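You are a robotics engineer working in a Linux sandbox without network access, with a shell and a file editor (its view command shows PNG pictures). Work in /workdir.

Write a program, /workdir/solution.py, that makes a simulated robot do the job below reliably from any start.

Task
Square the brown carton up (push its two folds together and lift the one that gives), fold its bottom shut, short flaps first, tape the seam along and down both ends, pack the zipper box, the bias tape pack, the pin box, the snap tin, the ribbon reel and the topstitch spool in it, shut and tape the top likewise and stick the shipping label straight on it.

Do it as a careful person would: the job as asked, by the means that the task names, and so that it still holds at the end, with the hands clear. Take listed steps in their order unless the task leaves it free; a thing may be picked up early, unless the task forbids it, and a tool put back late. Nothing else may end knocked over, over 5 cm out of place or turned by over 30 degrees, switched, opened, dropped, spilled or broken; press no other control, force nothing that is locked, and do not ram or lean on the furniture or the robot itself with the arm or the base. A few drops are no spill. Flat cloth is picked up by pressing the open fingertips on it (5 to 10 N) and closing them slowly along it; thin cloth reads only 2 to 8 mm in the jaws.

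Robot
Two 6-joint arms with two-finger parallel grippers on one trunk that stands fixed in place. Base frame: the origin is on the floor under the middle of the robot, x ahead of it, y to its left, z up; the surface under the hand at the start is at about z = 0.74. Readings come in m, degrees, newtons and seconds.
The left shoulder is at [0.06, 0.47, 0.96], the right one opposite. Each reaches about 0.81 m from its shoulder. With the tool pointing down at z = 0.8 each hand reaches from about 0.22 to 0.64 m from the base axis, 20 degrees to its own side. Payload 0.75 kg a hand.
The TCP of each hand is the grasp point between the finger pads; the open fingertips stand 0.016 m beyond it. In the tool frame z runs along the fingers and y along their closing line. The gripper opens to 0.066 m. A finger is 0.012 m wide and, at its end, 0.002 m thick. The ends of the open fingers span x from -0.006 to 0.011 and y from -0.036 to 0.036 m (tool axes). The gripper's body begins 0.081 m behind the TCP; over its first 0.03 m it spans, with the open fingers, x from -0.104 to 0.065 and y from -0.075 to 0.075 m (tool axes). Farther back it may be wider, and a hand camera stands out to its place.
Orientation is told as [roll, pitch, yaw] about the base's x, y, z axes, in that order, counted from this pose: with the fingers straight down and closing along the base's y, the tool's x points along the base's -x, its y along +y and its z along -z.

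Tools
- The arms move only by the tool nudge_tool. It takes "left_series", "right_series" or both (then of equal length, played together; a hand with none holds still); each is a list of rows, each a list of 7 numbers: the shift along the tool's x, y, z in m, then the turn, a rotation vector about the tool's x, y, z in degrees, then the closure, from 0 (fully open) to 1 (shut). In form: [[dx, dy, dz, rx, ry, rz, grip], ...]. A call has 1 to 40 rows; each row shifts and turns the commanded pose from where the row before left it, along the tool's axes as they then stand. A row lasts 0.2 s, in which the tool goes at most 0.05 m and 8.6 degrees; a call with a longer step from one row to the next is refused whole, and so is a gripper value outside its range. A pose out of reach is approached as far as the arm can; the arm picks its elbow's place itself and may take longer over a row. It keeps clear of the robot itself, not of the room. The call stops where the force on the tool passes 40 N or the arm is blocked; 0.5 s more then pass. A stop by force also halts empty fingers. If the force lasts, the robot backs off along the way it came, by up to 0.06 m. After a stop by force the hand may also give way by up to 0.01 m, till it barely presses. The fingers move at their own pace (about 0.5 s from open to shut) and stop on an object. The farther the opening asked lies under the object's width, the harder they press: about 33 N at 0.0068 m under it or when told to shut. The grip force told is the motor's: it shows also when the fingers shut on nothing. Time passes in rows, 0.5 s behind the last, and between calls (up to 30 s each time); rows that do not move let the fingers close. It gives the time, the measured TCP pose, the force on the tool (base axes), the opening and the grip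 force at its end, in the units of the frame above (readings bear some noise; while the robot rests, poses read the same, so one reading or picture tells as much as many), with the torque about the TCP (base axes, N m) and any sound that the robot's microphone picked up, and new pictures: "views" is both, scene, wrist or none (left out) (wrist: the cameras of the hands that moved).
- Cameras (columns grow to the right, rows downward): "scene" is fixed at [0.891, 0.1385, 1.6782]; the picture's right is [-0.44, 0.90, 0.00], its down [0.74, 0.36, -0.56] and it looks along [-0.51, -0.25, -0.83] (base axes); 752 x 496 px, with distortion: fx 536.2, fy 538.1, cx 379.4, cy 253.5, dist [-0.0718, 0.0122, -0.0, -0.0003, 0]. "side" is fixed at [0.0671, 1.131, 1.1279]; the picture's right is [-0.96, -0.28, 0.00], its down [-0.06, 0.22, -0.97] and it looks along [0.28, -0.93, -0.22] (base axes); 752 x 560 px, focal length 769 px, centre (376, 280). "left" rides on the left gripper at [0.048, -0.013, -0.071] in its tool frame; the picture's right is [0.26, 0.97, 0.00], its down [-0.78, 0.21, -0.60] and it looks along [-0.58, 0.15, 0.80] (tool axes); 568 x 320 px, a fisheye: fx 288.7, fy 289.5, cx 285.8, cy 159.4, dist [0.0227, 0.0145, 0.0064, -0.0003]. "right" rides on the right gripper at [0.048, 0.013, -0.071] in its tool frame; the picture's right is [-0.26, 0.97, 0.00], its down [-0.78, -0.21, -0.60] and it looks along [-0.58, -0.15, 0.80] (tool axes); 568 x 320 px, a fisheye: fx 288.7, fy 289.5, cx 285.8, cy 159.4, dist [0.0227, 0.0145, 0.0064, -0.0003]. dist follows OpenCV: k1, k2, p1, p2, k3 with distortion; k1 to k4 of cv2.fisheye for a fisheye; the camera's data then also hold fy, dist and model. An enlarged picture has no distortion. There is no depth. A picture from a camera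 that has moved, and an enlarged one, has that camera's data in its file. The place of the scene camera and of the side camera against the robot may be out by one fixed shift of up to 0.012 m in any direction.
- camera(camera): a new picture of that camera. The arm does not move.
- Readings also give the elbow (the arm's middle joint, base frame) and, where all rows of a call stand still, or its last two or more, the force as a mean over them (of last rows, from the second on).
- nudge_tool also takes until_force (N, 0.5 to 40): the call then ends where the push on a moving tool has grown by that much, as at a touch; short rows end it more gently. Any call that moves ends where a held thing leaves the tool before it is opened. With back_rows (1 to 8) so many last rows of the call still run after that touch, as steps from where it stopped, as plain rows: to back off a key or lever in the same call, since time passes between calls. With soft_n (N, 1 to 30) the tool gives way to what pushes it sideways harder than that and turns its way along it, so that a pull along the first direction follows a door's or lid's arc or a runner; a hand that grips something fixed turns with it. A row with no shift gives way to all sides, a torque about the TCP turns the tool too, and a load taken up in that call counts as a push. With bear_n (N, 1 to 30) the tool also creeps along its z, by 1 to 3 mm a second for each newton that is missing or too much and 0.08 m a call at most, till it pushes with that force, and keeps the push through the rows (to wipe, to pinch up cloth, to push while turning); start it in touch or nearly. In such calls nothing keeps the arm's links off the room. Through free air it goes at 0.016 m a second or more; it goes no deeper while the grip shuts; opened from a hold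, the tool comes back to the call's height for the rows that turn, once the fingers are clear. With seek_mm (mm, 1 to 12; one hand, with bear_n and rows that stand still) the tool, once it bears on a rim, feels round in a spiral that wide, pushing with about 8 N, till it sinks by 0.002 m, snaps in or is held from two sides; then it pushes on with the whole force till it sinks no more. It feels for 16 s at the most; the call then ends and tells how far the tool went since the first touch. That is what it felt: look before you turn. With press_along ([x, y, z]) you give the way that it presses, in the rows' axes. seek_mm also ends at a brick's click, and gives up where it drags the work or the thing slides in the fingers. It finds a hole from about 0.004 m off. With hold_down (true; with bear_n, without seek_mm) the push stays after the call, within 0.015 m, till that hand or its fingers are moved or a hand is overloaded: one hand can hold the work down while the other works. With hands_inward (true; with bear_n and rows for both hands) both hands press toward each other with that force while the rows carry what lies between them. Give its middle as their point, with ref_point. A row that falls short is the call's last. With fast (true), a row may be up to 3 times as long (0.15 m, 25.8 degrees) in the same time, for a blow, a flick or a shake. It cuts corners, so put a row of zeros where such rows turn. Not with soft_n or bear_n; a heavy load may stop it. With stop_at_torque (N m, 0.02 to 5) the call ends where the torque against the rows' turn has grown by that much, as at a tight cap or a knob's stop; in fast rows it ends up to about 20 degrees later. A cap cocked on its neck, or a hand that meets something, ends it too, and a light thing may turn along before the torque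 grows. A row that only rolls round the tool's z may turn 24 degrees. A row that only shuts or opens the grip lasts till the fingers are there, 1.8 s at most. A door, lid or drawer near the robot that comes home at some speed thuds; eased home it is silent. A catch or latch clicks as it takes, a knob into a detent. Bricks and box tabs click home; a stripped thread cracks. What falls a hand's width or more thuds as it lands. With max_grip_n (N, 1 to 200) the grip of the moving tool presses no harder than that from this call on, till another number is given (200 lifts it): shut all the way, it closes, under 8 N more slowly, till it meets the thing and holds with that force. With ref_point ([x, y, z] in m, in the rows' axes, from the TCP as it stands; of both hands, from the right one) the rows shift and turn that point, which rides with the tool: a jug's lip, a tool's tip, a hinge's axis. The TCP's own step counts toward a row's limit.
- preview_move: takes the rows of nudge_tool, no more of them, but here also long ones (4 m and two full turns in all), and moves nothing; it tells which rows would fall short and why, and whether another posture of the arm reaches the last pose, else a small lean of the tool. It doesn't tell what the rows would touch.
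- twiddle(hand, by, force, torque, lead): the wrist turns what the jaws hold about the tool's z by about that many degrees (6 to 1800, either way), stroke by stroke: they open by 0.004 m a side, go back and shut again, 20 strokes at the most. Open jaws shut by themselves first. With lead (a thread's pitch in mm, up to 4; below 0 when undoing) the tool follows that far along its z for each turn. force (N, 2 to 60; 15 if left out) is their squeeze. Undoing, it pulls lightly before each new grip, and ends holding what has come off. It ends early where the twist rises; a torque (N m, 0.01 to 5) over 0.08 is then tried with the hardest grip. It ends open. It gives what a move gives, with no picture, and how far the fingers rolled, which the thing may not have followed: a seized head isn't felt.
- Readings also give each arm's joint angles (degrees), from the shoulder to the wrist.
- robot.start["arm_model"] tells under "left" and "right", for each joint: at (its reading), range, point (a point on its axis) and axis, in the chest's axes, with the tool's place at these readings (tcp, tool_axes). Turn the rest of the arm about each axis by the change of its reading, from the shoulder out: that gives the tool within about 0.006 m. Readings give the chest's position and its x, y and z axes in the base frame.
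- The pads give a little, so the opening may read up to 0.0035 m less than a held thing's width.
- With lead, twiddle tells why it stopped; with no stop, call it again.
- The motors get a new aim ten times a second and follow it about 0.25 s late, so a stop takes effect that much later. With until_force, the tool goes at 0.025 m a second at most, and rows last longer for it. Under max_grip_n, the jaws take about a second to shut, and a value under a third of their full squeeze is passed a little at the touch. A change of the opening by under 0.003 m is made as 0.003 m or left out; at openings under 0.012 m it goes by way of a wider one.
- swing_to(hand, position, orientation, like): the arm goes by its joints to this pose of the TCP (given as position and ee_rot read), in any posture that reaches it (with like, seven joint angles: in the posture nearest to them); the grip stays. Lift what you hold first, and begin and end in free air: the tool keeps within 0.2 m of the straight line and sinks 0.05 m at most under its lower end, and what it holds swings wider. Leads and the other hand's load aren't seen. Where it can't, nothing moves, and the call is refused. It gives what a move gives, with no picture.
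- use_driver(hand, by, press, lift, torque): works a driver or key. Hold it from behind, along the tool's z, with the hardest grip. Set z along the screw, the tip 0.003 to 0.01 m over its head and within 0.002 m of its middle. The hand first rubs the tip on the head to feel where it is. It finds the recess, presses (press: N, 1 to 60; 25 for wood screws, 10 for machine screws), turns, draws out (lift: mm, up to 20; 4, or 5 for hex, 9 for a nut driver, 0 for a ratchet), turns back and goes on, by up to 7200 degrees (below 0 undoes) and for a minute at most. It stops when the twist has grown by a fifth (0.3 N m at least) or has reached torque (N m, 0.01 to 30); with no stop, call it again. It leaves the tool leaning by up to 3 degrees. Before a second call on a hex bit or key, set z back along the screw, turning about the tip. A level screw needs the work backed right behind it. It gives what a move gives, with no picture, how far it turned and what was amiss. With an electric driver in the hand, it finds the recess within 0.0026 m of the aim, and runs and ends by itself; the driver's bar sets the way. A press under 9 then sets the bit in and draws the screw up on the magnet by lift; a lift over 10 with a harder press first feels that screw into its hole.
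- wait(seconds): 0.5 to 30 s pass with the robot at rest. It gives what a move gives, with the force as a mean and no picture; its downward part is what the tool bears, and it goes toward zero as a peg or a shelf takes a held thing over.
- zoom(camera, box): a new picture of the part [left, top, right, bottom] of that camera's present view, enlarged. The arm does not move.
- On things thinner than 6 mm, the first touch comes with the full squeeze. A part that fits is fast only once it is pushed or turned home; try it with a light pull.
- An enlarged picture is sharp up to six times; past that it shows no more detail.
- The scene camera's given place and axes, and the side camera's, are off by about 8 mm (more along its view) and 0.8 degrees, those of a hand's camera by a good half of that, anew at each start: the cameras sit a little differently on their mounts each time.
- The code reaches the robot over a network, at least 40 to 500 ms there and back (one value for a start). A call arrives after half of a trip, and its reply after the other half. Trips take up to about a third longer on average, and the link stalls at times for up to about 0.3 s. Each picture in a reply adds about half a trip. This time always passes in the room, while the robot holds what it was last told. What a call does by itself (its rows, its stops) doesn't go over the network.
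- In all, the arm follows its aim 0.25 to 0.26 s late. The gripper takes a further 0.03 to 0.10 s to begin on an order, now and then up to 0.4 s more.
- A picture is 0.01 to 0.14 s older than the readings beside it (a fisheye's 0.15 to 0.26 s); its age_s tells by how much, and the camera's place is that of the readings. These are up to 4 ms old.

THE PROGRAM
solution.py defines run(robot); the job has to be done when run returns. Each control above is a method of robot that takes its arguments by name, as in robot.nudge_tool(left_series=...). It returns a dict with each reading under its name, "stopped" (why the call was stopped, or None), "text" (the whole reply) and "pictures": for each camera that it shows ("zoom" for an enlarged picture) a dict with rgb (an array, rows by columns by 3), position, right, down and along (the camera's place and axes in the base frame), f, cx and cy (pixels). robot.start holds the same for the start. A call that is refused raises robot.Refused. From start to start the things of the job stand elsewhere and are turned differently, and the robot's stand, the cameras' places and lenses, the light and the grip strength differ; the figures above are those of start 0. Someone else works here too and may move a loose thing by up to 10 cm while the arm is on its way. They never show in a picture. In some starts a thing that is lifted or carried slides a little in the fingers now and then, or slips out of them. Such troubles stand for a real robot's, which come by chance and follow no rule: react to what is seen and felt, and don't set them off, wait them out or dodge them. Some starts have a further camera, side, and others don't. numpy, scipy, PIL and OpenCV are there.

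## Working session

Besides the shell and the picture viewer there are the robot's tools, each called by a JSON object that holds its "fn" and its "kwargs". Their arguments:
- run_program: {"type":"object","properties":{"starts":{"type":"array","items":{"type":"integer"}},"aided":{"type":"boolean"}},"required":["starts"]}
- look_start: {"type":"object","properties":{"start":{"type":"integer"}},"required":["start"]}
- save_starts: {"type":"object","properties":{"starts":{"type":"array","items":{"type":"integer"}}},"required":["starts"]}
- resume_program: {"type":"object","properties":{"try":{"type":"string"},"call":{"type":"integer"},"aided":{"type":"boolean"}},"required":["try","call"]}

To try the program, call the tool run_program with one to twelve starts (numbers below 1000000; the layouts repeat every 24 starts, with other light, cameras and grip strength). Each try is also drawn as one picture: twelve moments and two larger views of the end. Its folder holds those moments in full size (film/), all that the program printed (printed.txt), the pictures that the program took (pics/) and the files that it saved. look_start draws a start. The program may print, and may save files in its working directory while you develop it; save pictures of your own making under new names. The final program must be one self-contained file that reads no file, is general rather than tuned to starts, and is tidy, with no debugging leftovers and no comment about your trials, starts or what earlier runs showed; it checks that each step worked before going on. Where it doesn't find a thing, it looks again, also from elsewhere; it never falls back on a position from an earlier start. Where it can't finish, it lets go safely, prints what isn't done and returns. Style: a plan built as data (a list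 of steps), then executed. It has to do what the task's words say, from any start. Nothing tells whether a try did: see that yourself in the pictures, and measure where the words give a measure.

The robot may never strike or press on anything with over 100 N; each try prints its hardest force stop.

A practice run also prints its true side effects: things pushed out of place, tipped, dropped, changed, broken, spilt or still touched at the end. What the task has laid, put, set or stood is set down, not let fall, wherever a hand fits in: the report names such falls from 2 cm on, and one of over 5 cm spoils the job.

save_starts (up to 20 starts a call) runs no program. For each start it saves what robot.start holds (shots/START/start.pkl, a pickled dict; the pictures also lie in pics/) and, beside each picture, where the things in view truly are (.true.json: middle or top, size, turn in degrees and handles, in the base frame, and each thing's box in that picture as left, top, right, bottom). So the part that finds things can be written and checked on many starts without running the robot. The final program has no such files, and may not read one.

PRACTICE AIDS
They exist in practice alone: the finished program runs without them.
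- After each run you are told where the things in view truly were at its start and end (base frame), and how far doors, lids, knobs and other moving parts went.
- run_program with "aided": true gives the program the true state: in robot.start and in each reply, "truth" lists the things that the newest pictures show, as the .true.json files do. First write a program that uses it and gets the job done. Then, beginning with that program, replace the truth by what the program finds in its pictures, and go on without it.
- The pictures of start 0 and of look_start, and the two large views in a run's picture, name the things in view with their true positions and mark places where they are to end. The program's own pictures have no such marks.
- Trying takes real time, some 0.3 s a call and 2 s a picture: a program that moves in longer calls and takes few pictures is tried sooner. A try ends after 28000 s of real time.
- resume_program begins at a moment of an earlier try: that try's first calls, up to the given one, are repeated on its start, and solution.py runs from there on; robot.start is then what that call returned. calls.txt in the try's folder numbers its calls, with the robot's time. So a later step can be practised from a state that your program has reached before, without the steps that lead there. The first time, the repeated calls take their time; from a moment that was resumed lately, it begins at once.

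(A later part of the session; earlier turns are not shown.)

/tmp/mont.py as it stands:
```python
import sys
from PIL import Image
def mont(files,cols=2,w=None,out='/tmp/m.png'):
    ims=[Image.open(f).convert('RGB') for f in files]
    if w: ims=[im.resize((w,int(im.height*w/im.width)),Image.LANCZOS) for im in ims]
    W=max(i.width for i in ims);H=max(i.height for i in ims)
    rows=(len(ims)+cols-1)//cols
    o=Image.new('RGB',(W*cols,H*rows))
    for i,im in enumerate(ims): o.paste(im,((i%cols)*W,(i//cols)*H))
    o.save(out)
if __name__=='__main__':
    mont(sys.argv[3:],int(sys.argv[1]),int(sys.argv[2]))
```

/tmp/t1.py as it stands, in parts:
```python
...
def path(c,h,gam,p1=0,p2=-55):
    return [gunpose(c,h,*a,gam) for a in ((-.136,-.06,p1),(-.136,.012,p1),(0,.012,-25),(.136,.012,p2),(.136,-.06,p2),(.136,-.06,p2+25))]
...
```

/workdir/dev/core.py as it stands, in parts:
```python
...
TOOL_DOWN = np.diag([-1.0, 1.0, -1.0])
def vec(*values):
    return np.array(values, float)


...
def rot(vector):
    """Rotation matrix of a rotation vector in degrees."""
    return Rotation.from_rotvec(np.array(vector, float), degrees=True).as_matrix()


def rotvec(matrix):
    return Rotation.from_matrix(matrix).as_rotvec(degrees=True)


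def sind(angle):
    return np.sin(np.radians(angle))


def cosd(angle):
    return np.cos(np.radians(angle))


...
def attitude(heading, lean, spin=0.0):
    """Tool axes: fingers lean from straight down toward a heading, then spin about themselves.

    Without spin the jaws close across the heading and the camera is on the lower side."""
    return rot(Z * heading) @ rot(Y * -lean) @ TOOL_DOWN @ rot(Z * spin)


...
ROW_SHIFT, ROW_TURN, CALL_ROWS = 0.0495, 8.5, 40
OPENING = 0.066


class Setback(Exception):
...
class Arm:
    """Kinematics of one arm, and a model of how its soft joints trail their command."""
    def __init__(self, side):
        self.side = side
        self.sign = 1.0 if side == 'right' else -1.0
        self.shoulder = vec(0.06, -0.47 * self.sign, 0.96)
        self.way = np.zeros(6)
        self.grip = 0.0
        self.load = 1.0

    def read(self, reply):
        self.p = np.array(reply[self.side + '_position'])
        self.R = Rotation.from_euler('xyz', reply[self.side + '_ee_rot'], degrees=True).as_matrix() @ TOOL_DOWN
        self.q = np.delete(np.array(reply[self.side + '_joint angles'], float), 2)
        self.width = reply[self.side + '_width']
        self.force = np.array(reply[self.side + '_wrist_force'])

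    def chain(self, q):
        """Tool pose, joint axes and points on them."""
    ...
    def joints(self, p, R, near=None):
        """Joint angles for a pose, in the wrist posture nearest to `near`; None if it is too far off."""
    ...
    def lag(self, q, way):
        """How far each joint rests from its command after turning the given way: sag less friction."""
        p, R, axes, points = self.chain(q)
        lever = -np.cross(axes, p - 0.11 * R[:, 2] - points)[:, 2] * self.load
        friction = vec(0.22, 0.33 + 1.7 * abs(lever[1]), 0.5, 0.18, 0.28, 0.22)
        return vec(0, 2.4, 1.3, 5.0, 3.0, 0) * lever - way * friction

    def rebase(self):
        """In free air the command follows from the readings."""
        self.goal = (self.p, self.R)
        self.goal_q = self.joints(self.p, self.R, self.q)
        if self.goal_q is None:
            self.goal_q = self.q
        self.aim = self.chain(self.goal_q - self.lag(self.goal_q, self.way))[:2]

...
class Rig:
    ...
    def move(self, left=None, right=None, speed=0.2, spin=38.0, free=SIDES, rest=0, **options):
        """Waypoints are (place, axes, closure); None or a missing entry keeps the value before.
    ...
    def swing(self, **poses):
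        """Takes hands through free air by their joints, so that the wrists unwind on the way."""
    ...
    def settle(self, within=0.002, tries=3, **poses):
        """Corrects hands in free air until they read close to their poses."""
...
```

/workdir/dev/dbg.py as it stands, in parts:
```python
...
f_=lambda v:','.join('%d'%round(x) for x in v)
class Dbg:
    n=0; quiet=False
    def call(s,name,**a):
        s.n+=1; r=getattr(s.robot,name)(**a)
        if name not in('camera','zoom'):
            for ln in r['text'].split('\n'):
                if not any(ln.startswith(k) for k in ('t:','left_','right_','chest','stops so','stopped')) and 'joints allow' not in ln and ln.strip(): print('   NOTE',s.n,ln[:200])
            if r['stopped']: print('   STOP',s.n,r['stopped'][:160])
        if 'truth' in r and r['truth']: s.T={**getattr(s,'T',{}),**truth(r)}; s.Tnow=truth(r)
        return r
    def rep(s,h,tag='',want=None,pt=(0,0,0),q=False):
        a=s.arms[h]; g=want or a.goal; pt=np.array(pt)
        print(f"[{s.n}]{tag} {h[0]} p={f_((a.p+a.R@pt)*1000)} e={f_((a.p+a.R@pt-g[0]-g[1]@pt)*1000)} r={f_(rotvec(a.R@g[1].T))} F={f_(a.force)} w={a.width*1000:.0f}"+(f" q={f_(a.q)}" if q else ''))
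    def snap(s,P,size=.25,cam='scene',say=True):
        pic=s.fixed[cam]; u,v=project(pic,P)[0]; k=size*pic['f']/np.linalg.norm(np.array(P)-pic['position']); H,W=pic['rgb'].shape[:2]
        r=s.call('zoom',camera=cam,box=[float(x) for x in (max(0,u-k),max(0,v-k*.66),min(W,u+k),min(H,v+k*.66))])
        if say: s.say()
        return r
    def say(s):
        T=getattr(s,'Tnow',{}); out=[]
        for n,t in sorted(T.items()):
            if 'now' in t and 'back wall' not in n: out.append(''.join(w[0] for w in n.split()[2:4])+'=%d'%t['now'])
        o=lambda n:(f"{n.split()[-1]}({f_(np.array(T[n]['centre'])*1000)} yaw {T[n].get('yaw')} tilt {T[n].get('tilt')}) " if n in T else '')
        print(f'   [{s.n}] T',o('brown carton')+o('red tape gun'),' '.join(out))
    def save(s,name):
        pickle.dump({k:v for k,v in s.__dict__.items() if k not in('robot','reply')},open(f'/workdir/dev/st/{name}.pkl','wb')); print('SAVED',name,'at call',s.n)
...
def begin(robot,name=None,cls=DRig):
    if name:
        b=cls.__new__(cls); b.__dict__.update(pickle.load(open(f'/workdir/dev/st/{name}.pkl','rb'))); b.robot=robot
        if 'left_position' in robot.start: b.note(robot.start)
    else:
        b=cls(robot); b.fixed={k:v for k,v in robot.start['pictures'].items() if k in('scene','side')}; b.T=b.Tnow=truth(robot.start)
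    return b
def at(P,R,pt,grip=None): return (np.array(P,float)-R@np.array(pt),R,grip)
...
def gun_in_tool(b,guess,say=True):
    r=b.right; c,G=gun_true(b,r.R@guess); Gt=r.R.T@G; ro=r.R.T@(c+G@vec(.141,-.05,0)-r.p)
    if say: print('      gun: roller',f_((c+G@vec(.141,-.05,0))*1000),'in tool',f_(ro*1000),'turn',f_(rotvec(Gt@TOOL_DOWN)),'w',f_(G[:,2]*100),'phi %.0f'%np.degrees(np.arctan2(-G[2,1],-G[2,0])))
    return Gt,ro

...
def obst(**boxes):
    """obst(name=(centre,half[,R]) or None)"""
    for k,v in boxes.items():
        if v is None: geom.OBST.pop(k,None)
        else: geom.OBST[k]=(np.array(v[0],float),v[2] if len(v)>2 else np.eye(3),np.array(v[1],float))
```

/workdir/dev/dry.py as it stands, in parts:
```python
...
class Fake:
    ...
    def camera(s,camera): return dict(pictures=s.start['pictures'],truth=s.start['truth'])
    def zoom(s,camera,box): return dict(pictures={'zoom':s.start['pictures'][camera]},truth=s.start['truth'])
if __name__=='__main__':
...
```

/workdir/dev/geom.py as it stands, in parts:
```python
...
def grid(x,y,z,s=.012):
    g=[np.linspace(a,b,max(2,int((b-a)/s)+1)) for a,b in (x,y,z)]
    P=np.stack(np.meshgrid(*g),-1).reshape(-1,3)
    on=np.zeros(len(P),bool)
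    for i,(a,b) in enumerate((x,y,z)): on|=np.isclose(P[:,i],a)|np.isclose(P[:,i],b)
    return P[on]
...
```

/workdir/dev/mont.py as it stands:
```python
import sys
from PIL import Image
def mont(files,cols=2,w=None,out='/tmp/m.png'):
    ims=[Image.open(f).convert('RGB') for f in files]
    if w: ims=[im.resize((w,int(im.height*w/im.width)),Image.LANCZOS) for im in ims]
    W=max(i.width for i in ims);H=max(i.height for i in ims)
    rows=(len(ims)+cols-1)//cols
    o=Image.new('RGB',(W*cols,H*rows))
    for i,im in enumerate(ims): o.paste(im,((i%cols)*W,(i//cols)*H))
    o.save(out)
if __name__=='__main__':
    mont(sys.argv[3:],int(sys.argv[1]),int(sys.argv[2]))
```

```bash
cd /workdir
cat > solution.py <<'EOF'
import sys
sys.path.insert(0,'/workdir/dev')
from dbg import *
def run(robot):
    b=begin(robot,'gunup'); L,a=b.left,b.right; a.load=1; a.way=vec(0,0,0,1,1,0); a.rebase()
    def tau(q):
        p,R,ax,pt=a.chain(q); r=lambda P:np.cross(P-a.shoulder,-Z)@ax[1]
        return 9.81*(.49*r(pt[2])+.365*(r(pt[2])+r(pt[3]))+.55*r(p-.12*R[:,2])+.45*r(p))
    def go(q,tag):
        q0=a.goal_q
        s=b.move(right=[a.chain(q0+(q-q0)*k)[:2] for k in np.linspace(0,1,int(abs(q-q0).max()/3)+2)[1:]],speed=.12,free=(),rest=1)
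        print(tag,'q',a.q,'cmd-q',a.joints(*a.aim,a.q)-a.q,'e',f_((a.p-a.goal[0])*1000),'tau %.1f'%tau(a.q))
        return s
    b.move(right=(a.p+vec(-.02,0,.1),),free=())
    for q2 in (20,30,38,44,49,54):
        if go(vec(-20,q2+4,86-q2,90,80,90),'down'): return
        if go(vec(-20,q2-5,86-q2,90,80,90),'up  '): return
EOF
```

```text
(no output)
```

{"fn": "resume_program", "kwargs": {"try": "044_start23", "call": 119, "aided": true}}

```text
start 23: the program ran to its end; ended at 258 s after 7 calls; force stops 0; side effects: parcel back bottom is still touched; parcel gun is still touched; picture: runs/047_start23/film.png
truly, at the start (base frame, m): brown carton middle [0.477, -0.055, 0.742], turned -90.0 degrees; zipper box middle [0.337, 0.163, 0.754], turned -59.0 degrees; brown carton inside top [0.432, -0.055, 0.828], turned -90.0 degrees; bias tape pack middle [0.474, 0.132, 0.751], turned 70.0 degrees; pin box middle [0.558, 0.334, 0.752], turned 9.0 degrees; snap tin middle [0.445, 0.342, 0.755], turned 91.0 degrees; ribbon reel middle [0.467, 0.267, 0.754], turned 104.0 degrees; topstitch spool middle [0.377, 0.316, 0.768], turned 40.0 degrees; shipping label middle [0.672, 0.21, 0.815], turned -90.0 degrees; brown carton left bottom flap middle [0.387, -0.02, 0.749], turned to 0.0 degrees (shut 90.0, open 0.0); brown carton front bottom flap middle [0.383, -0.055, 0.742], turned to 0.0 degrees (shut 90.0, open 0.0); brown carton back bottom flap middle [0.383, -0.225, 0.752], turned to 0.0 degrees (shut 90.0, open 0.0); brown carton left wall middle [0.477, -0.02, 0.749], turned to 2.0 degrees (shut 90.0, open 0.0); brown carton right bottom flap middle [0.387, -0.26, 0.745], turned to -0.0 degrees (shut 90.0, open 0.0); brown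 carton back wall middle [0.477, -0.225, 0.752], turned to 178.0 degrees (shut 90.0, open 0.0); brown carton right wall middle [0.477, -0.26, 0.745], turned to 2.0 degrees (shut 90.0, open 0.0)
truly, at the end (base frame, m): brown carton middle [0.446, -0.256, 0.876], turned -2.0 degrees; zipper box middle [0.337, 0.163, 0.754], turned -59.0 degrees; brown carton inside top [0.45, -0.169, 0.921], turned -2.0 degrees; bias tape pack middle [0.472, 0.162, 0.751], turned 80.0 degrees; pin box middle [0.558, 0.334, 0.752], turned 9.0 degrees; snap tin middle [0.445, 0.342, 0.755], turned 91.0 degrees; ribbon reel middle [0.467, 0.267, 0.754], turned 104.0 degrees; topstitch spool middle [0.377, 0.316, 0.768], turned 40.0 degrees; shipping label middle [0.672, 0.21, 0.815], turned -90.0 degrees; brown carton back bottom flap middle [0.457, -0.126, 0.928], turned to 88.5 degrees (shut 90.0, open 0.0); brown carton left bottom flap middle [0.374, -0.167, 0.92], turned to 94.6 degrees (shut 90.0, open 0.0); red tape gun middle [0.685, -0.488, 1.076], turned -127.0 degrees; brown carton front bottom flap middle [0.448, -0.213, 0.932], turned to 83.0 degrees (shut 90.0, open 0.0); brown carton back wall middle [0.458, -0.083, 0.876], turned to 91.7 degrees (shut 90.0, open 0.0); brown carton left wall middle [0.331, -0.164, 0.876], turned to 88.3 degrees (shut 90.0, open 0.0); brown carton right bottom flap middle [0.531, -0.172, 0.919], turned to 96.0 degrees (shut 90.0, open 0.0)
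truly, parts that move: brown carton left bottom flap turns from 90 (shut) to 0 (open) degrees: 0 at the start, 0 to 94.6 on the way, 94.6 at the end; brown carton front bottom flap turns from 90 (shut) to 0 (open) degrees: 0 at the start, 0 to 84.3 on the way, 83 at the end; brown carton back bottom flap turns from 90 (shut) to 0 (open) degrees: 0 at the start, 0 to 89.1 on the way, 88.5 at the end; brown carton left wall turns from 90 (shut) to 0 (open) degrees: 2 at the start, 2 to 88.4 on the way, 88.3 at the end; brown carton right bottom flap turns from 90 (shut) to 0 (open) degrees: -0 at the start, -0 to 96 on the way, 96 at the end; brown carton back wall turns from 90 (shut) to 0 (open) degrees: 178 at the start, 91.6 to 178 on the way, 91.7 at the end; brown carton right wall turns from 90 (shut) to 0 (open) degrees: 2 at the start, 2 to 88.4 on the way, 88.3 at the end
down q [-20.3  25.2  67.5  90.2  80.3  89.1] cmd-q [ 0.52  -3.547 -2.41   0.423 -0.58   1.12 ] e 4,-4,-19 tau 8.2
up   q [-20.4  16.3  67.3  90.5  80.3  89.7] cmd-q [ 0.62  -3.462 -2.205  0.118 -0.622  0.52 ] e 6,-6,-16 tau 7.3
down q [-20.3  35.1  57.4  90.5  80.2  89.1] cmd-q [ 0.52  -1.143 -2.31   0.123 -0.48   1.12 ] e 3,-4,-17 tau 9.1
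up   q [-20.3  26.3  57.2  90.5  80.2  89.6] cmd-q [ 0.52  -3.649 -2.105  0.107 -0.522  0.62 ] e 6,-5,-17 tau 8.3
down q [-20.3  42.8  50.   90.5  80.2  89.1] cmd-q [ 0.52  -0.862 -2.91   0.112 -0.48   1.12 ] e 1,-4,-18 tau 9.6
   STOP 131 stopped in row 6 (right hand): the arm was blocked; the commanded pose is now the measured one
up   q [-20.3  42.2  49.9  90.1  80.2  89.2] cmd-q [ 0.014 -0.056 -0.005 -0.019 -0.014  0.048] e 0,0,0 tau 9.6
```

```bash
cd /workdir
cat > /tmp/s.py <<'EOF'
import sys; sys.path.insert(0,'/workdir/dev')
from dbg import *
a=Arm('right'); l=Arm('left')
def tau(q):
    p,R,ax,pt=a.chain(q); r=lambda P:np.cross(P-a.shoulder,-Z)@ax[1]
    return 9.81*(.49*r(pt[2])+.365*(r(pt[2])+r(pt[3]))+.55*r(p-.12*R[:,2])+.45*r(p))
UP=rot(Z*-90)@rot(Y*90); ro=vec(-.195,-.035,-.008)
for top in (.934,.857):
  print('top',top)
  for cx,cy in ((.40,-.12),(.42,-.12),(.44,-.12),(.42,-.16),(.44,-.16),(.46,-.16),(.44,-.2),(.46,-.2),(.48,-.2)):
    for h in (85,75,65,55):
        C=rot(Z*(h-90)); c=vec(cx,cy,top); out=[]; near=vec(0,30,70,90,80,90)
        for x,z,phi in ((.155,-.06,-10),(.136,.0,-10),(0,.012,-30),(-.124,.012,-52),(-.136,-.06,-52),(-.136,-.06,-35)):
            p,R,_=at(c+C@vec(x,0,z),C@rot(Y*phi)@UP@TOOL_DOWN,ro); q=a.joints(p,R,near)
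            if q is None: out=None;break
            near=q; out.append((tau(q),*q,*(p-.2*R[:,2])))
        if out is None: continue
        o=np.array(out); tipl=c+C@vec(-.05,0,0)
        print(cx,cy,h,'tau %.1f'%o[:,0].max(),'q4 %d..%d'%(o[:,4].min(),o[:,4].max()),'q5 %d..%d'%(o[:,5].min(),o[:,5].max()),'q6 %d..%d'%(o[:,6].min(),o[:,6].max()),'q3max %d'%o[:,3].max(),'wrist end',f_(o[4,7:]*1000),'left d %.2f'%np.hypot(*(tipl-l.shoulder)[:2]), 'nearcorner x %.2f'%(c+C@vec(-.124,-.089,0))[0])
EOF
python3 /tmp/s.py | awk '$5<=8.9 || /top/'
```

```text
top 0.934
0.4 -0.12 75 tau 8.4 q4 100..189 q5 35..62 q6 -58..59 q3max 143 wrist end 91,-236,1022 left d 0.65 nearcorner x 0.26
0.4 -0.12 65 tau 7.7 q4 108..212 q5 32..55 q6 -78..52 q3max 133 wrist end 76,-181,1022 left d 0.64 nearcorner x 0.25
0.4 -0.12 55 tau 7.0 q4 118..229 q5 26..53 q6 -91..43 q3max 123 wrist end 70,-123,1022 left d 0.64 nearcorner x 0.25
0.42 -0.12 75 tau 8.7 q4 99..183 q5 35..62 q6 -53..61 q3max 143 wrist end 111,-236,1022 left d 0.66 nearcorner x 0.28
0.42 -0.12 65 tau 8.1 q4 106..206 q5 33..55 q6 -73..54 q3max 132 wrist end 96,-181,1022 left d 0.65 nearcorner x 0.27
0.42 -0.12 55 tau 7.4 q4 116..225 q5 26..52 q6 -89..45 q3max 123 wrist end 90,-123,1022 left d 0.65 nearcorner x 0.27
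0.44 -0.12 65 tau 8.4 q4 104..200 q5 34..55 q6 -68..56 q3max 131 wrist end 116,-181,1022 left d 0.66 nearcorner x 0.29
0.44 -0.12 55 tau 7.8 q4 114..221 q5 26..50 q6 -86..47 q3max 122 wrist end 110,-123,1022 left d 0.66 nearcorner x 0.29
0.42 -0.16 75 tau 8.5 q4 98..180 q5 34..67 q6 -52..61 q3max 150 wrist end 111,-276,1022 left d 0.69 nearcorner x 0.28
0.42 -0.16 65 tau 7.8 q4 104..203 q5 37..60 q6 -71..55 q3max 140 wrist end 96,-221,1022 left d 0.69 nearcorner x 0.27
0.42 -0.16 55 tau 7.1 q4 112..222 q5 28..54 q6 -86..47 q3max 131 wrist end 90,-163,1022 left d 0.68 nearcorner x 0.27
0.44 -0.16 75 tau 8.8 q4 96..173 q5 35..66 q6 -48..63 q3max 149 wrist end 131,-276,1022 left d 0.70 nearcorner x 0.30
0.44 -0.16 65 tau 8.2 q4 102..196 q5 36..60 q6 -65..57 q3max 139 wrist end 116,-221,1022 left d 0.69 nearcorner x 0.29
0.44 -0.16 55 tau 7.5 q4 111..218 q5 29..53 q6 -82..49 q3max 130 wrist end 110,-163,1022 left d 0.69 nearcorner x 0.29
0.46 -0.16 65 tau 8.6 q4 101..190 q5 35..59 q6 -59..59 q3max 138 wrist end 136,-221,1022 left d 0.70 nearcorner x 0.31
0.46 -0.16 55 tau 7.9 q4 109..213 q5 30..53 q6 -79..51 q3max 128 wrist end 130,-163,1022 left d 0.70 nearcorner x 0.31
0.44 -0.2 75 tau 8.6 q4 95..167 q5 35..71 q6 -45..63 q3max 156 wrist end 131,-316,1022 left d 0.74 nearcorner x 0.30
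0.44 -0.2 65 tau 8.0 q4 100..192 q5 35..64 q6 -61..57 q3max 147 wrist end 116,-261,1022 left d 0.73 nearcorner x 0.29
0.44 -0.2 55 tau 7.3 q4 107..215 q5 32..58 q6 -80..51 q3max 137 wrist end 110,-203,1022 left d 0.73 nearcorner x 0.29
0.46 -0.2 65 tau 8.4 q4 99..186 q5 34..64 q6 -55..60 q3max 146 wrist end 136,-261,1022 left d 0.74 nearcorner x 0.31
0.46 -0.2 55 tau 7.7 q4 106..209 q5 33..57 q6 -75..53 q3max 136 wrist end 130,-203,1022 left d 0.73 nearcorner x 0.31
0.48 -0.2 65 tau 8.8 q4 98..180 q5 35..63 q6 -52..62 q3max 144 wrist end 156,-261,1022 left d 0.75 nearcorner x 0.33
0.48 -0.2 55 tau 8.1 q4 105..203 q5 35..56 q6 -71..55 q3max 134 wrist end 150,-203,1022 left d 0.74 nearcorner x 0.33
top 0.857
0.4 -0.12 75 tau 8.6 q4 107..187 q5 53..72 q6 -55..45 q3max 145 wrist end 91,-236,945 left d 0.65 nearcorner x 0.26
0.4 -0.12 65 tau 8.0 q4 117..204 q5 46..67 q6 -67..37 q3max 137 wrist end 76,-181,945 left d 0.64 nearcorner x 0.25
0.4 -0.12 55 tau 7.4 q4 129..220 q5 42..64 q6 -78..27 q3max 130 wrist end 70,-123,945 left d 0.64 nearcorner x 0.25
0.42 -0.12 65 tau 8.4 q4 115..199 q5 46..66 q6 -64..39 q3max 135 wrist end 96,-181,945 left d 0.65 nearcorner x 0.27
0.42 -0.12 55 tau 7.8 q4 127..216 q5 42..62 q6 -76..29 q3max 128 wrist end 90,-123,945 left d 0.65 nearcorner x 0.27
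0.44 -0.12 65 tau 8.7 q4 113..195 q5 46..65 q6 -61..42 q3max 134 wrist end 116,-181,945 left d 0.66 nearcorner x 0.29
0.44 -0.12 55 tau 8.1 q4 125..212 q5 41..61 q6 -74..31 q3max 125 wrist end 110,-123,945 left d 0.66 nearcorner x 0.29
0.42 -0.16 75 tau 8.7 q4 103..180 q5 55..76 q6 -52..48 q3max 152 wrist end 111,-276,945 left d 0.69 nearcorner x 0.28
0.42 -0.16 65 tau 8.1 q4 111..197 q5 49..70 q6 -62..40 q3max 143 wrist end 96,-221,945 left d 0.69 nearcorner x 0.27
0.42 -0.16 55 tau 7.5 q4 122..214 q5 44..66 q6 -73..32 q3max 134 wrist end 90,-163,945 left d 0.68 nearcorner x 0.27
0.44 -0.16 65 tau 8.5 q4 110..193 q5 50..70 q6 -59..43 q3max 142 wrist end 116,-221,945 left d 0.69 nearcorner x 0.29
0.44 -0.16 55 tau 7.9 q4 121..209 q5 44..65 q6 -70..34 q3max 133 wrist end 110,-163,945 left d 0.69 nearcorner x 0.29
0.46 -0.16 65 tau 8.8 q4 108..188 q5 50..69 q6 -56..45 q3max 140 wrist end 136,-221,945 left d 0.70 nearcorner x 0.31
0.46 -0.16 55 tau 8.2 q4 119..205 q5 44..64 q6 -68..36 q3max 131 wrist end 130,-163,945 left d 0.70 nearcorner x 0.31
0.44 -0.2 75 tau 8.9 q4 100..170 q5 57..80 q6 -50..51 q3max 158 wrist end 131,-316,945 left d 0.74 nearcorner x 0.30
0.44 -0.2 65 tau 8.3 q4 107..190 q5 54..74 q6 -56..44 q3max 149 wrist end 116,-261,945 left d 0.73 nearcorner x 0.29
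0.44 -0.2 55 tau 7.7 q4 116..206 q5 47..69 q6 -68..36 q3max 141 wrist end 110,-203,945 left d 0.73 nearcorner x 0.29
0.46 -0.2 65 tau 8.6 q4 105..185 q5 54..73 q6 -53..46 q3max 148 wrist end 136,-261,945 left d 0.74 nearcorner x 0.31
0.46 -0.2 55 tau 8.0 q4 115..202 q5 47..68 q6 -65..38 q3max 139 wrist end 130,-203,945 left d 0.73 nearcorner x 0.31
0.48 -0.2 55 tau 8.4 q4 113..197 q5 47..67 q6 -62..40 q3max 137 wrist end 150,-203,945 left d 0.74 nearcorner x 0.33
```

```bash
cd /workdir
cat dev/geom.py
```

```text
import numpy as np
def grid(x,y,z,s=.012):
    g=[np.linspace(a,b,max(2,int((b-a)/s)+1)) for a,b in (x,y,z)]
    P=np.stack(np.meshgrid(*g),-1).reshape(-1,3)
    on=np.zeros(len(P),bool)
    for i,(a,b) in enumerate((x,y,z)): on|=np.isclose(P[:,i],a)|np.isclose(P[:,i],b)
    return P[on]
FIX={'rail':grid((-.03,.03),(-.075,.075),(-.111,-.081)),'d405':grid((-.11,-.03),(-.024,.024),(-.15,-.098)),
     'cube':grid((.04,.066),(-.026,.026),(-.09,-.062)),'body':grid((-.035,.035),(-.04,.04),(-.22,-.111),.02)}
def fingers(w):
    P=[]
    for d in np.arange(0,.098,.008):
        for s in (1,-1):
            for x in (max(-.03,-.006-.4*d),min(.03,.011+.4*d)):
                P.append((x,s*w/2,.016-d))
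            P.append((.002,s*(w/2+.003+min(.035,.47*d)),.016-d))
    P=np.array(P); return {'tip':P[P[:,2]>-.005],'finger':P[P[:,2]<=-.005]}
def cloud(a,q,w):
    p,R,ax,pts=a.chain(q); out={k:p+v@R.T for k,v in {**FIX,**fingers(w)}.items()}
    out['fore']=np.linspace(pts[2],pts[3],12); return out
RAD={'fore':.035}
def sdf(P,c,R,h):
    d=np.abs((P-c)@R)-h; return np.linalg.norm(np.maximum(d,0),axis=1)+np.minimum(d.max(1),0)
OBST={}
BASE={'table':(np.array([.7,0,.64]),np.eye(3),np.array([.5,1,.1])),'robot':(np.array([-.04,0,.63]),np.eye(3),np.array([.2,.6,.2]))}
```

```bash
cd /workdir; python3 - <<'EOF'
s=open('dev/core.py').read()
s=s.replace('''        self.load = 1.0
''','''        self.weight, self.weight_at = 0.0, np.zeros(3)
''')
s=s.replace('''        lever = -np.cross(axes, p - 0.11 * R[:, 2] - points)[:, 2] * self.load
        friction = vec(0.22, 0.33 + 1.7 * abs(lever[1]), 0.5, 0.18, 0.28, 0.22)
        return vec(0, 2.4, 1.3, 5.0, 3.0, 0) * lever - way * friction
''','''        lever = -np.cross(axes, p - 0.11 * R[:, 2] - points)[:, 2]
        burden = -np.cross(axes, p + R @ self.weight_at - points)[:, 2] * self.weight
        friction = vec(0.22, 0.33 + 1.7 * abs(lever[1]), 0.5, 0.18, 0.28, 0.22)
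        return vec(0, 2.4, 1.3, 5.0, 3.0, 0) * lever + COMPLIANCE * burden - way * friction
''')
s=s.replace("OPENING = 0.066\n","OPENING = 0.066\nCOMPLIANCE = vec(0, 0.52, 1.25, 2.0, 2.0, 3.0)\n")
open('dev/core.py','w').write(s)
s=open('dev/dbg.py').read()
s=s.replace("class Dbg:","Arm.weight=0.; Arm.weight_at=np.zeros(3)\nclass Dbg:")
s=s.replace("f_(rotvec(Gt@TOOL_DOWN))","f_(rotvec(Gt@np.diag([1.,-1,-1])))")
open('dev/dbg.py','w').write(s)
s=open('dev/geom.py').read()
s=s.replace("    out['fore']=","    if a.side in PAY: out['pay']=p+PAY[a.side]@R.T\n    out['fore']=")
s+='''PAY={}
_a=np.radians(np.arange(0,360,15))
GUN=np.vstack([grid((-.153,-.03),(-.028,-.006),(-.018,.018))]+[np.c_[.0365+.053*np.cos(_a),.0095+.053*np.sin(_a),_a*0+w] for w in (-.029,.029)]+[np.array([(.1315,-.023,w) for w in (-.029,.029)])])
'''
open('dev/geom.py','w').write(s)
EOF
cat > solution.py <<'EOF'
import sys
sys.path.insert(0,'/workdir/dev')
from dbg import *
tip=vec(0,0,.016); H=50
GRIP=vec(-.05,-.017,-.005); ROLLER=vec(.141,-.05,0); NOSE=vec(.153,-.05,-.029); GT=np.diag([1.,-1,-1]); UP=rot(Z*-90)@rot(Y*90)
def gpose(P,G,pt,grip=None): return (P+G@(GRIP-pt),G@GT,grip)
def carton(b):
    t=b.T['brown carton']; C=rot(Z*t['yaw']); return np.array(t['centre'])*vec(1,1,0)+C@vec(0,.087,.926),C
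def run(robot):
    b=begin(robot,'creased'); L,Rr=b.left,b.right
    c=vec(.434,-.078,.926)
    def rep(t): b.rep('left',t,None,tip); b.rep('right','',None,tip)
    def grip(c,yaw,g,z=.055): return (c+rot(Z*yaw)@vec(-.087,-.02,z),attitude(yaw-90,0,0),g)
    b.move(left=[(L.p+vec(0,.03,.05),),(L.p+vec(-.03,.15,.05),)],right=[(Rr.p+vec(0,0,.05),),(Rr.p+vec(0,-.06,.08),)])
    b.swing(right=grip(c+vec(0,-.08,0),3,.3,.125)); b.move(right=grip(c,3,.3,.125))
    b.move(right=grip(c,3,.3),speed=.1); b.move(right=grip(c,3,1),rest=3,free=()); b.rep('right','pinch')
    c2=vec(.46,-.12,.926)
    b.move(right=[grip(c+(c2-c)*k,3+(H-3)*k,1,.053) for k in np.linspace(0,1,10)],speed=.1,spin=30,free=(),rest=2); b.rep('right','turned')
    C=rot(Z*(H-90)); c=c2+C@vec(0,-.008,0)
    obst(tube=(c-Z*.095,(.124,.089,.085),C))
    def arc(s,a,r,lead,x):
        n=vec(0,-s*cosd(a),-sind(a)); d=vec(0,-s*sind(a),cosd(a))
        return c+C@(vec(x,s*.085,.004)+d*r+n*(lead-.004))
    RL=attitude(-58,40,0)
    def lf(a,lead=.008): return at(arc(1,a,.065,lead,-.03),RL,tip,1)
    def rf(a,lead=.008): return at(arc(-1,a,.062,lead,.035),attitude(H,np.interp(a,(0,90),(55,45)),90),tip,1)
    p=lf(-30); b.swing(left=(p[0]+C@Y*.03,p[1],p[2]))
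    b.move(left=[lf(a) for a in (-30,0,20,40,60,75,90)]+[lf(90,.028)],speed=.1,free=()); rep('90'); b.snap(c,.25)
    b.move(right=grip(c2,H,.3),rest=2); b.move(right=grip(c2,H,.3,.125)); b.move(right=(Rr.p+C@vec(.03,-.08,0),))
    p=rf(-30); b.swing(right=(p[0]-C@Y*.03,p[1],p[2]))
    b.move(right=[rf(a) for a in (-30,0,20,40,60,75,90)]+[rf(90,.02)],speed=.1,free=()); rep('90'); b.snap(c,.25)
    c,C=carton(b)
    b.move(left=[lf(90,0),at(c+C@vec(-.04,0,.008),RL,tip,0)],speed=.05,rest=2,free=()); rep('astride')
    b.move(left=at(c+C@vec(-.04,0,-.018),RL,tip,0),speed=.05,free=())
    b.move(right=[rf(a,lead=0) for a in (70,40,0)]); b.rep('left','hold',None,tip)
    b.snap(c,.2); b.save('held')
    t=b.T['red tape gun']; g=np.array(t['centre']); G0=rot(Z*t['yaw'])
    b.move(right=(Rr.p+vec(0,-.1,.03),))
    b.swing(right=gpose(g+Z*.12,G0,vec(0,0,0),0)); b.move(right=gpose(g+Z*.06,G0,vec(0,0,0),0))
    b.move(right=gpose(g,G0,vec(0,0,0),0),speed=.08); b.settle(right=gpose(g,G0,vec(0,0,0),0)); b.move(right=(None,None,1),rest=4,free=()); b.rep('right','grip',q=True)
    geom.PAY['right']=(geom.GUN-GRIP)@GT
    beta=-8; p0=g+G0@GRIP; p1=Rr.shoulder+rot(Z*beta)@X*.47; path=[]
    def nose_down(P,G): return (vec(P[0],P[1],.74+(G@(GRIP-NOSE))[2]),G@GT)
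    for s in np.linspace(0,1,13)[1:]:
        path.append(nose_down(p0+(p1-p0)*s-Y*.05*np.sin(np.pi*s),rot(Z*(t['yaw']+s*(180+beta-t['yaw'])))@rot(Y*min(3,12*s))))
    b.move(right=path,speed=.15,free=()); b.rep('right','yawed',q=True)
    Rr.weight,Rr.weight_at=2.,vec(.07,-.02,0)
    b.move(right=[nose_down(p1,rot(Z*(180+beta))@rot(Y*p)) for p in np.linspace(3,90,12)[1:]],speed=.15,spin=35,free=()); b.rep('right','up',q=True)
    Rr.weight=4.5
    c,C=carton(b)
    def ro(x,z,phi=-10,y=0): return gpose(c+C@vec(x,y,z+.008),C@rot(Y*phi)@UP,ROLLER)
    b.move(right=[(p1*vec(1,1,0)+Z*1.05,None),ro(.2,-.06,y=-.08),ro(.17,-.06)],speed=.15,free=()); b.rep('right','far',q=True); print(Rr.q-Rr.goal_q)
    b.snap(c+vec(.1,0,.05),.3); b.Gt,b.ro=gun_in_tool(b,GT); b.call('camera',camera='left'); b.call('camera',camera='right')
    b.save('gunup')
EOF
python3 dev/dry.py 23 v 2>&1 | tail -30
```

```text
[91]pinch r p=348,-103,981 e=0,0,0 r=0,0,0 F=1,1,1 w=20
[92]turned r p=419,-199,979 e=0,0,0 r=0,0,0 F=1,1,1 w=20
   near [28] hands=17@12/13 l.cube/tube=7@12/13 l.tip/tube=-17@12/13 l.finger/tube=-5@12/13
[94]90 l p=445,-91,906 e=0,0,0 r=0,0,0 F=0,0,0 w=20
[94] r p=419,-199,963 e=0,0,0 r=0,0,0 F=1,1,1 w=20
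   near [29] hands=16@0/3
   near [29] hands=34@0/2
   near [31] r.tip/tube=-4@12/13
[100]90 l p=445,-91,906 e=0,0,0 r=0,0,0 F=0,0,0 w=20
[100] r p=467,-166,914 e=0,0,0 r=0,0,0 F=1,1,1 w=20
   near [33] l.cube/tube=9@0/21 l.tip/tube=-15@0/21 l.finger/tube=-3@0/21
[102]astride l p=564,-15,934 e=0,0,0 r=0,0,0 F=0,0,0 w=66
[102] r p=467,-166,914 e=0,0,0 r=0,0,0 F=1,1,1 w=20
[104]hold l p=564,-15,908 e=0,0,0 r=0,0,0 F=0,0,0 w=66
[110]grip r p=460,-522,764 e=0,0,0 r=0,0,0 F=1,1,1 w=20 q=-7,31,108,0,42,163
   near [46] r.pay/table=0@0/24
[111]yawed r p=526,-535,775 e=0,0,0 r=0,0,0 F=1,1,1 w=20 q=-8,37,92,0,48,0
   near [48] r.pay/table=6@0/22
[112]up r p=529,-536,954 e=4,0,11 r=0,-2,0 F=1,1,1 w=20 q=-8,20,137,0,-69,0
   near [52] r.pay/tube=-1@15/18
[113]far r p=571,-223,1101 e=2,1,33 r=1,-4,0 F=1,1,1 w=20 q=39,15,104,55,-50,-54
[ 0.034 -1.26  -2.19  -1.173 -1.3   -0.427]
      gun: roller 654,-521,769 in tool 380,-241,59 turn 129,22,122 w 0,0,100 phi -80
dry ok, t=71
```

```bash
cd /workdir; python3 - <<'EOF'
s=open('solution.py').read()
s=s.replace("vec(-.087,-.02,z)","vec(-.087,-.035,z)").replace("arc(1,a,.065,lead,-.03)","arc(1,a,.065,lead,-.035)")
s=s.replace("    t=b.T['brown carton']; C=rot","    t=b.T['brown carton']\n    if t['centre'][2]<.8: return vec(.46,-.12,.926),rot(Z*(H-90))\n    C=rot")
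open('solution.py','w').write(s)
s=open('dev/dry.py').read()
s=s.replace("def zoom(s,camera,box): return dict(pictures={'zoom':s.start['pictures'][camera]},truth=s.start['truth'])","def zoom(s,camera,box): return dict(pictures={'zoom':s.start['pictures'][camera]},truth=s.start['truth'])")
open('dev/dry.py','w').write(s)
EOF
python3 dev/dry.py 23 2>&1 | tail -30
```

```text
   near [30] l.cube/tube=7@12/13 l.tip/tube=-17@12/13 l.finger/tube=-5@12/13 hands=35@12/13
   near [31] hands=35@0/3
   near [33] r.tip/tube=-4@12/13
   near [35] l.tip/tube=-8@0/8
   near [36] l.tip/tube=-15@2/3 l.cube/tube=10@2/3 l.finger/tube=-3@2/3
   near [48] r.pay/table=0@0/24
   near [50] r.pay/table=6@0/22
[-0.006 -1.395 -2.494  0.769 -1.264 -0.424]
      gun: roller 654,-521,769 in tool 363,-161,-217 turn -108,27,-92 w 0,0,100 phi 101
dry ok, t=68
```

{"fn": "resume_program", "kwargs": {"try": "039_start23", "call": 86, "aided": true}}

```text
start 23: the program ran to its end; ended at 251 s after 32 calls; force stops 0; side effects: parcel back bottom is still touched; parcel front bottom is still touched; parcel gun is still touched; picture: runs/048_start23/film.png
truly, at the start (base frame, m): brown carton middle [0.477, -0.055, 0.742], turned -90.0 degrees; zipper box middle [0.337, 0.163, 0.754], turned -59.0 degrees; brown carton inside top [0.432, -0.055, 0.828], turned -90.0 degrees; bias tape pack middle [0.474, 0.132, 0.751], turned 70.0 degrees; pin box middle [0.558, 0.334, 0.752], turned 9.0 degrees; snap tin middle [0.445, 0.342, 0.755], turned 91.0 degrees; ribbon reel middle [0.467, 0.267, 0.754], turned 104.0 degrees; topstitch spool middle [0.377, 0.316, 0.768], turned 40.0 degrees; shipping label middle [0.672, 0.21, 0.815], turned -90.0 degrees; brown carton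 left bottom flap middle [0.387, -0.02, 0.749], turned to 0.0 degrees (shut 90.0, open 0.0); brown carton front bottom flap middle [0.383, -0.055, 0.742], turned to 0.0 degrees (shut 90.0, open 0.0); brown carton back bottom flap middle [0.383, -0.225, 0.752], turned to 0.0 degrees (shut 90.0, open 0.0); brown carton left wall middle [0.477, -0.02, 0.749], turned to 2.0 degrees (shut 90.0, open 0.0); brown carton right bottom flap middle [0.387, -0.26, 0.745], turned to -0.0 degrees (shut 90.0, open 0.0); brown carton back wall middle [0.477, -0.225, 0.752], turned to 178.0 degrees (shut 90.0, open 0.0); brown carton right wall middle [0.477, -0.26, 0.745], turned to 2.0 degrees (shut 90.0, open 0.0)
truly, at the end (base frame, m): brown carton middle [0.4, -0.204, 0.876], turned -37.0 degrees; zipper box middle [0.337, 0.163, 0.754], turned -59.0 degrees; brown carton inside top [0.452, -0.135, 0.921], turned -37.0 degrees; bias tape pack middle [0.472, 0.162, 0.751], turned 80.0 degrees; pin box middle [0.558, 0.334, 0.752], turned 9.0 degrees; snap tin middle [0.445, 0.342, 0.755], turned 91.0 degrees; ribbon reel middle [0.467, 0.267, 0.754], turned 104.0 degrees; topstitch spool middle [0.377, 0.316, 0.768], turned 40.0 degrees; shipping label middle [0.672, 0.21, 0.815], turned -90.0 degrees; brown carton left bottom flap middle [0.391, -0.091, 0.92], turned to 94.7 degrees (shut 90.0, open 0.0); brown carton back bottom flap middle [0.484, -0.105, 0.927], turned to 90.4 degrees (shut 90.0, open 0.0); brown carton front bottom flap middle [0.426, -0.17, 0.927], turned to 89.4 degrees (shut 90.0, open 0.0); red tape gun middle [0.617, -0.234, 1.044], turned -31.0 degrees; brown carton left wall middle [0.358, -0.063, 0.876], turned to 87.7 degrees (shut 90.0, open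 0.0); brown carton back wall middle [0.51, -0.07, 0.876], turned to 92.3 degrees (shut 90.0, open 0.0); brown carton right bottom flap middle [0.518, -0.184, 0.918], turned to 96.2 degrees (shut 90.0, open 0.0)
truly, parts that move: brown carton left bottom flap turns from 90 (shut) to 0 (open) degrees: 0 at the start, 0 to 94.8 on the way, 94.7 at the end; brown carton front bottom flap turns from 90 (shut) to 0 (open) degrees: 0 at the start, -0.5 to 90.4 on the way, 89.4 at the end; brown carton back bottom flap turns from 90 (shut) to 0 (open) degrees: 0 at the start, -0.2 to 90.4 on the way, 90.4 at the end; brown carton left wall turns from 90 (shut) to 0 (open) degrees: 2 at the start, 2 to 90.1 on the way, 87.7 at the end; brown carton right bottom flap turns from 90 (shut) to 0 (open) degrees: -0 at the start, -0 to 96.3 on the way, 96.2 at the end; brown carton back wall turns from 90 (shut) to 0 (open) degrees: 178 at the start, 89.9 to 178 on the way, 92.3 at the end; brown carton right wall turns from 90 (shut) to 0 (open) degrees: 2 at the start, 2 to 90.1 on the way, 87.7 at the end; brown carton front top flap turns from 90 (shut) to 0 (open) degrees: 0.7 at the start, -0 to 0.7 on the way, -0 at the end
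[91]pinch r p=348,-117,978 e=-1,0,-4 r=0,0,0 F=0,2,1 w=3
[92]turned r p=432,-209,981 e=1,0,2 r=0,0,0 F=-4,-3,-1 w=3
[94]90 l p=452,-87,937 e=11,2,31 r=-2,-2,1 F=0,6,19 w=0
[94] r p=436,-217,961 e=5,-7,-2 r=-1,0,0 F=-2,-8,-6 w=3
   [95] T carton(405,-198,878 yaw -37.0 tilt 90)  bb=90 fb=3 lb=94 lw=87 rb=96 rw=87
[100]90 l p=450,-89,936 e=9,-1,30 r=-3,-2,0 F=4,4,15 w=0
[100] r p=472,-163,934 e=5,3,20 r=2,-2,-1 F=-3,-3,15 w=0
   [101] T carton(403,-200,876 yaw -37.0 tilt 90)  bb=90 fb=90 lb=94 lw=87 rb=96 rw=87
[102]astride l p=431,-102,942 e=8,4,8 r=-1,-1,0 F=0,6,4 w=66
[102] r p=472,-163,933 e=5,3,19 r=2,-2,-1 F=-1,-2,18 w=0
[104]hold l p=427,-110,937 e=4,-3,29 r=-2,-2,-1 F=2,1,16 w=66
   [105] T carton(400,-204,876 yaw -37.0 tilt 90)  bb=90 fb=89 lb=94 lt=1 lw=87 rb=96
SAVED held at call 105
[112]grip r p=459,-523,763 e=1,-1,0 r=0,0,0 F=-1,0,-1 w=22 q=-7,31,108,0,42,163
[113]yawed r p=527,-534,774 e=2,2,-1 r=0,0,-1 F=-5,1,-1 w=22 q=-8,37,92,0,48,0
[114]up r p=530,-535,950 e=5,1,7 r=0,-1,0 F=0,0,-2 w=22 q=-8,20,137,0,-68,0
[115]far r p=592,-230,1097 e=1,2,30 r=1,-4,1 F=-5,-1,-5 w=22 q=11,19,98,-61,-52,39
[-0.044 -1.029 -2.356 -0.022 -1.133  0.026]
   [116] T carton(400,-204,876 yaw -37.0 tilt 90) gun(617,-234,1044 yaw -31.0 tilt 91)  bb=90 fb=89 lb=94 lw=87 rb=96
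      gun: roller 608,-224,895 in tool 200,34,3 turn -1,2,-2 w -59,-81,-2 phi -14
SAVED gunup at call 118
```

```bash
cd /workdir; d=$(ls -d runs/*/ | tail -1); python3 dev/mont.py 2 700 $(ls $d/pics/*.png | tail -6)
```

```text
(no output)
```

View /tmp/m.png

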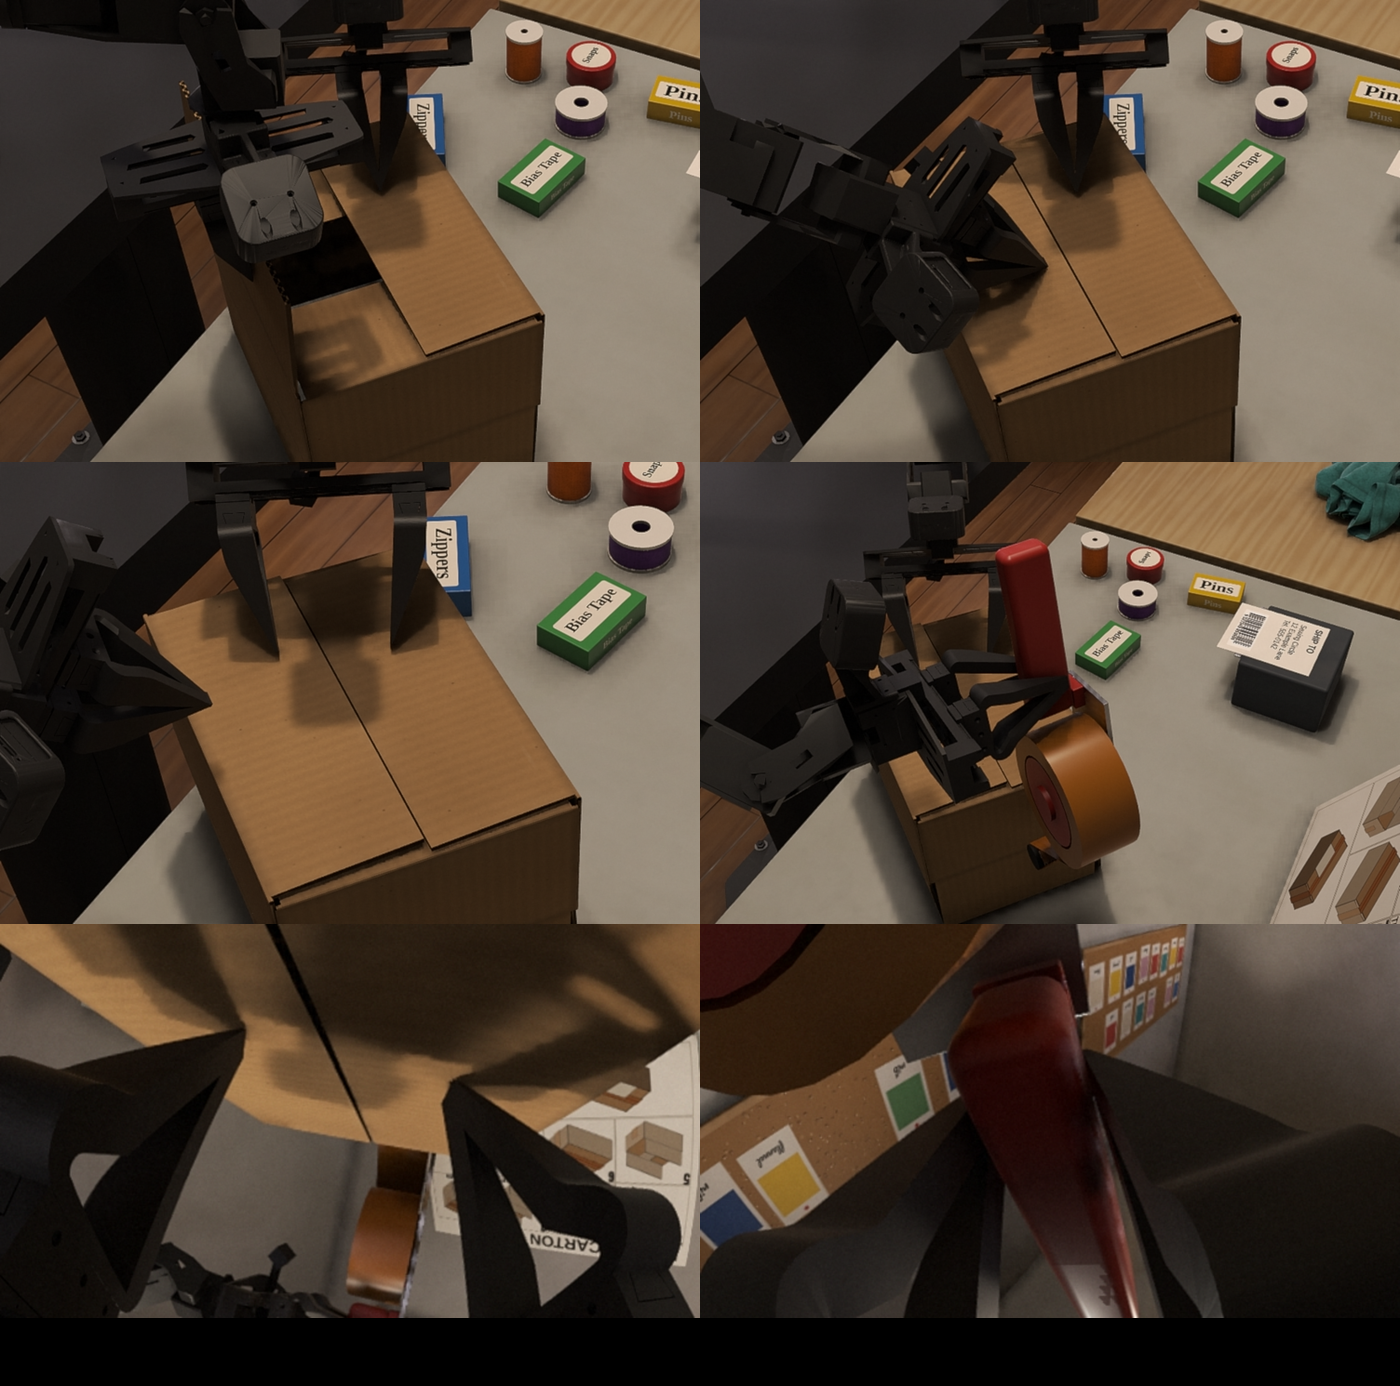

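```bash
cd /workdir; cp solution.py dev/x_gun.py
cat > solution.py <<'EOF'
import sys
sys.path.insert(0,'/workdir/dev')
from dbg import *
tip=vec(0,0,.016); H=50
GRIP=vec(-.05,-.017,-.005); ROLLER=vec(.141,-.05,0); NOSE=vec(.153,-.05,-.029); GT=np.diag([1.,-1,-1]); UP=rot(Z*-90)@rot(Y*90)
def run(robot):
    b=begin(robot,'gunup'); L,Rr=b.left,b.right; Rr.weight=.6
    geom.PAY['right']=(geom.GUN-GRIP)@GT
    C=rot(Z*-38); c=vec(.455,-.137,.934)
    def ro(x,z,phi=-10): return at(c+C@vec(x,0,z),C@rot(Y*phi)@UP@b.Gt.T,b.ro)
    def rep(t,cam=True):
        print(t,'roller',f_(C.T@(Rr.p+Rr.R@b.ro-c)*1000),end=' '); b.rep('right',t,None,b.ro)
        if cam: b.snap(c+C@vec(.1,0,0),.15); gun_in_tool(b,b.Gt)
    b.move(right=ro(.16,-.06),speed=.1,free=()); rep('pre',False)
    b.move(right=ro(.129,-.06),speed=.03,free=(),rest=2); rep('wall')
    b.move(right=ro(.129,-.005),speed=.04,free=()); rep('up')
    b.move(right=[ro(.124+.005*cosd(a),-.004+.007*sind(a)) for a in (30,60,90)]+[ro(.09,.002),ro(.02,.002,-12)],speed=.04,free=()); rep('top')
    b.call('camera',camera='left')
    b.save('top1')
    b.move(right=ro(.02,.05,-12),speed=.05); rep('lift'); b.call('camera',camera='left')
EOF
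python3 dev/dry.py 23 2>&1 | grep -v gun: | tail -12
```

```text
dry ok, t=12
```

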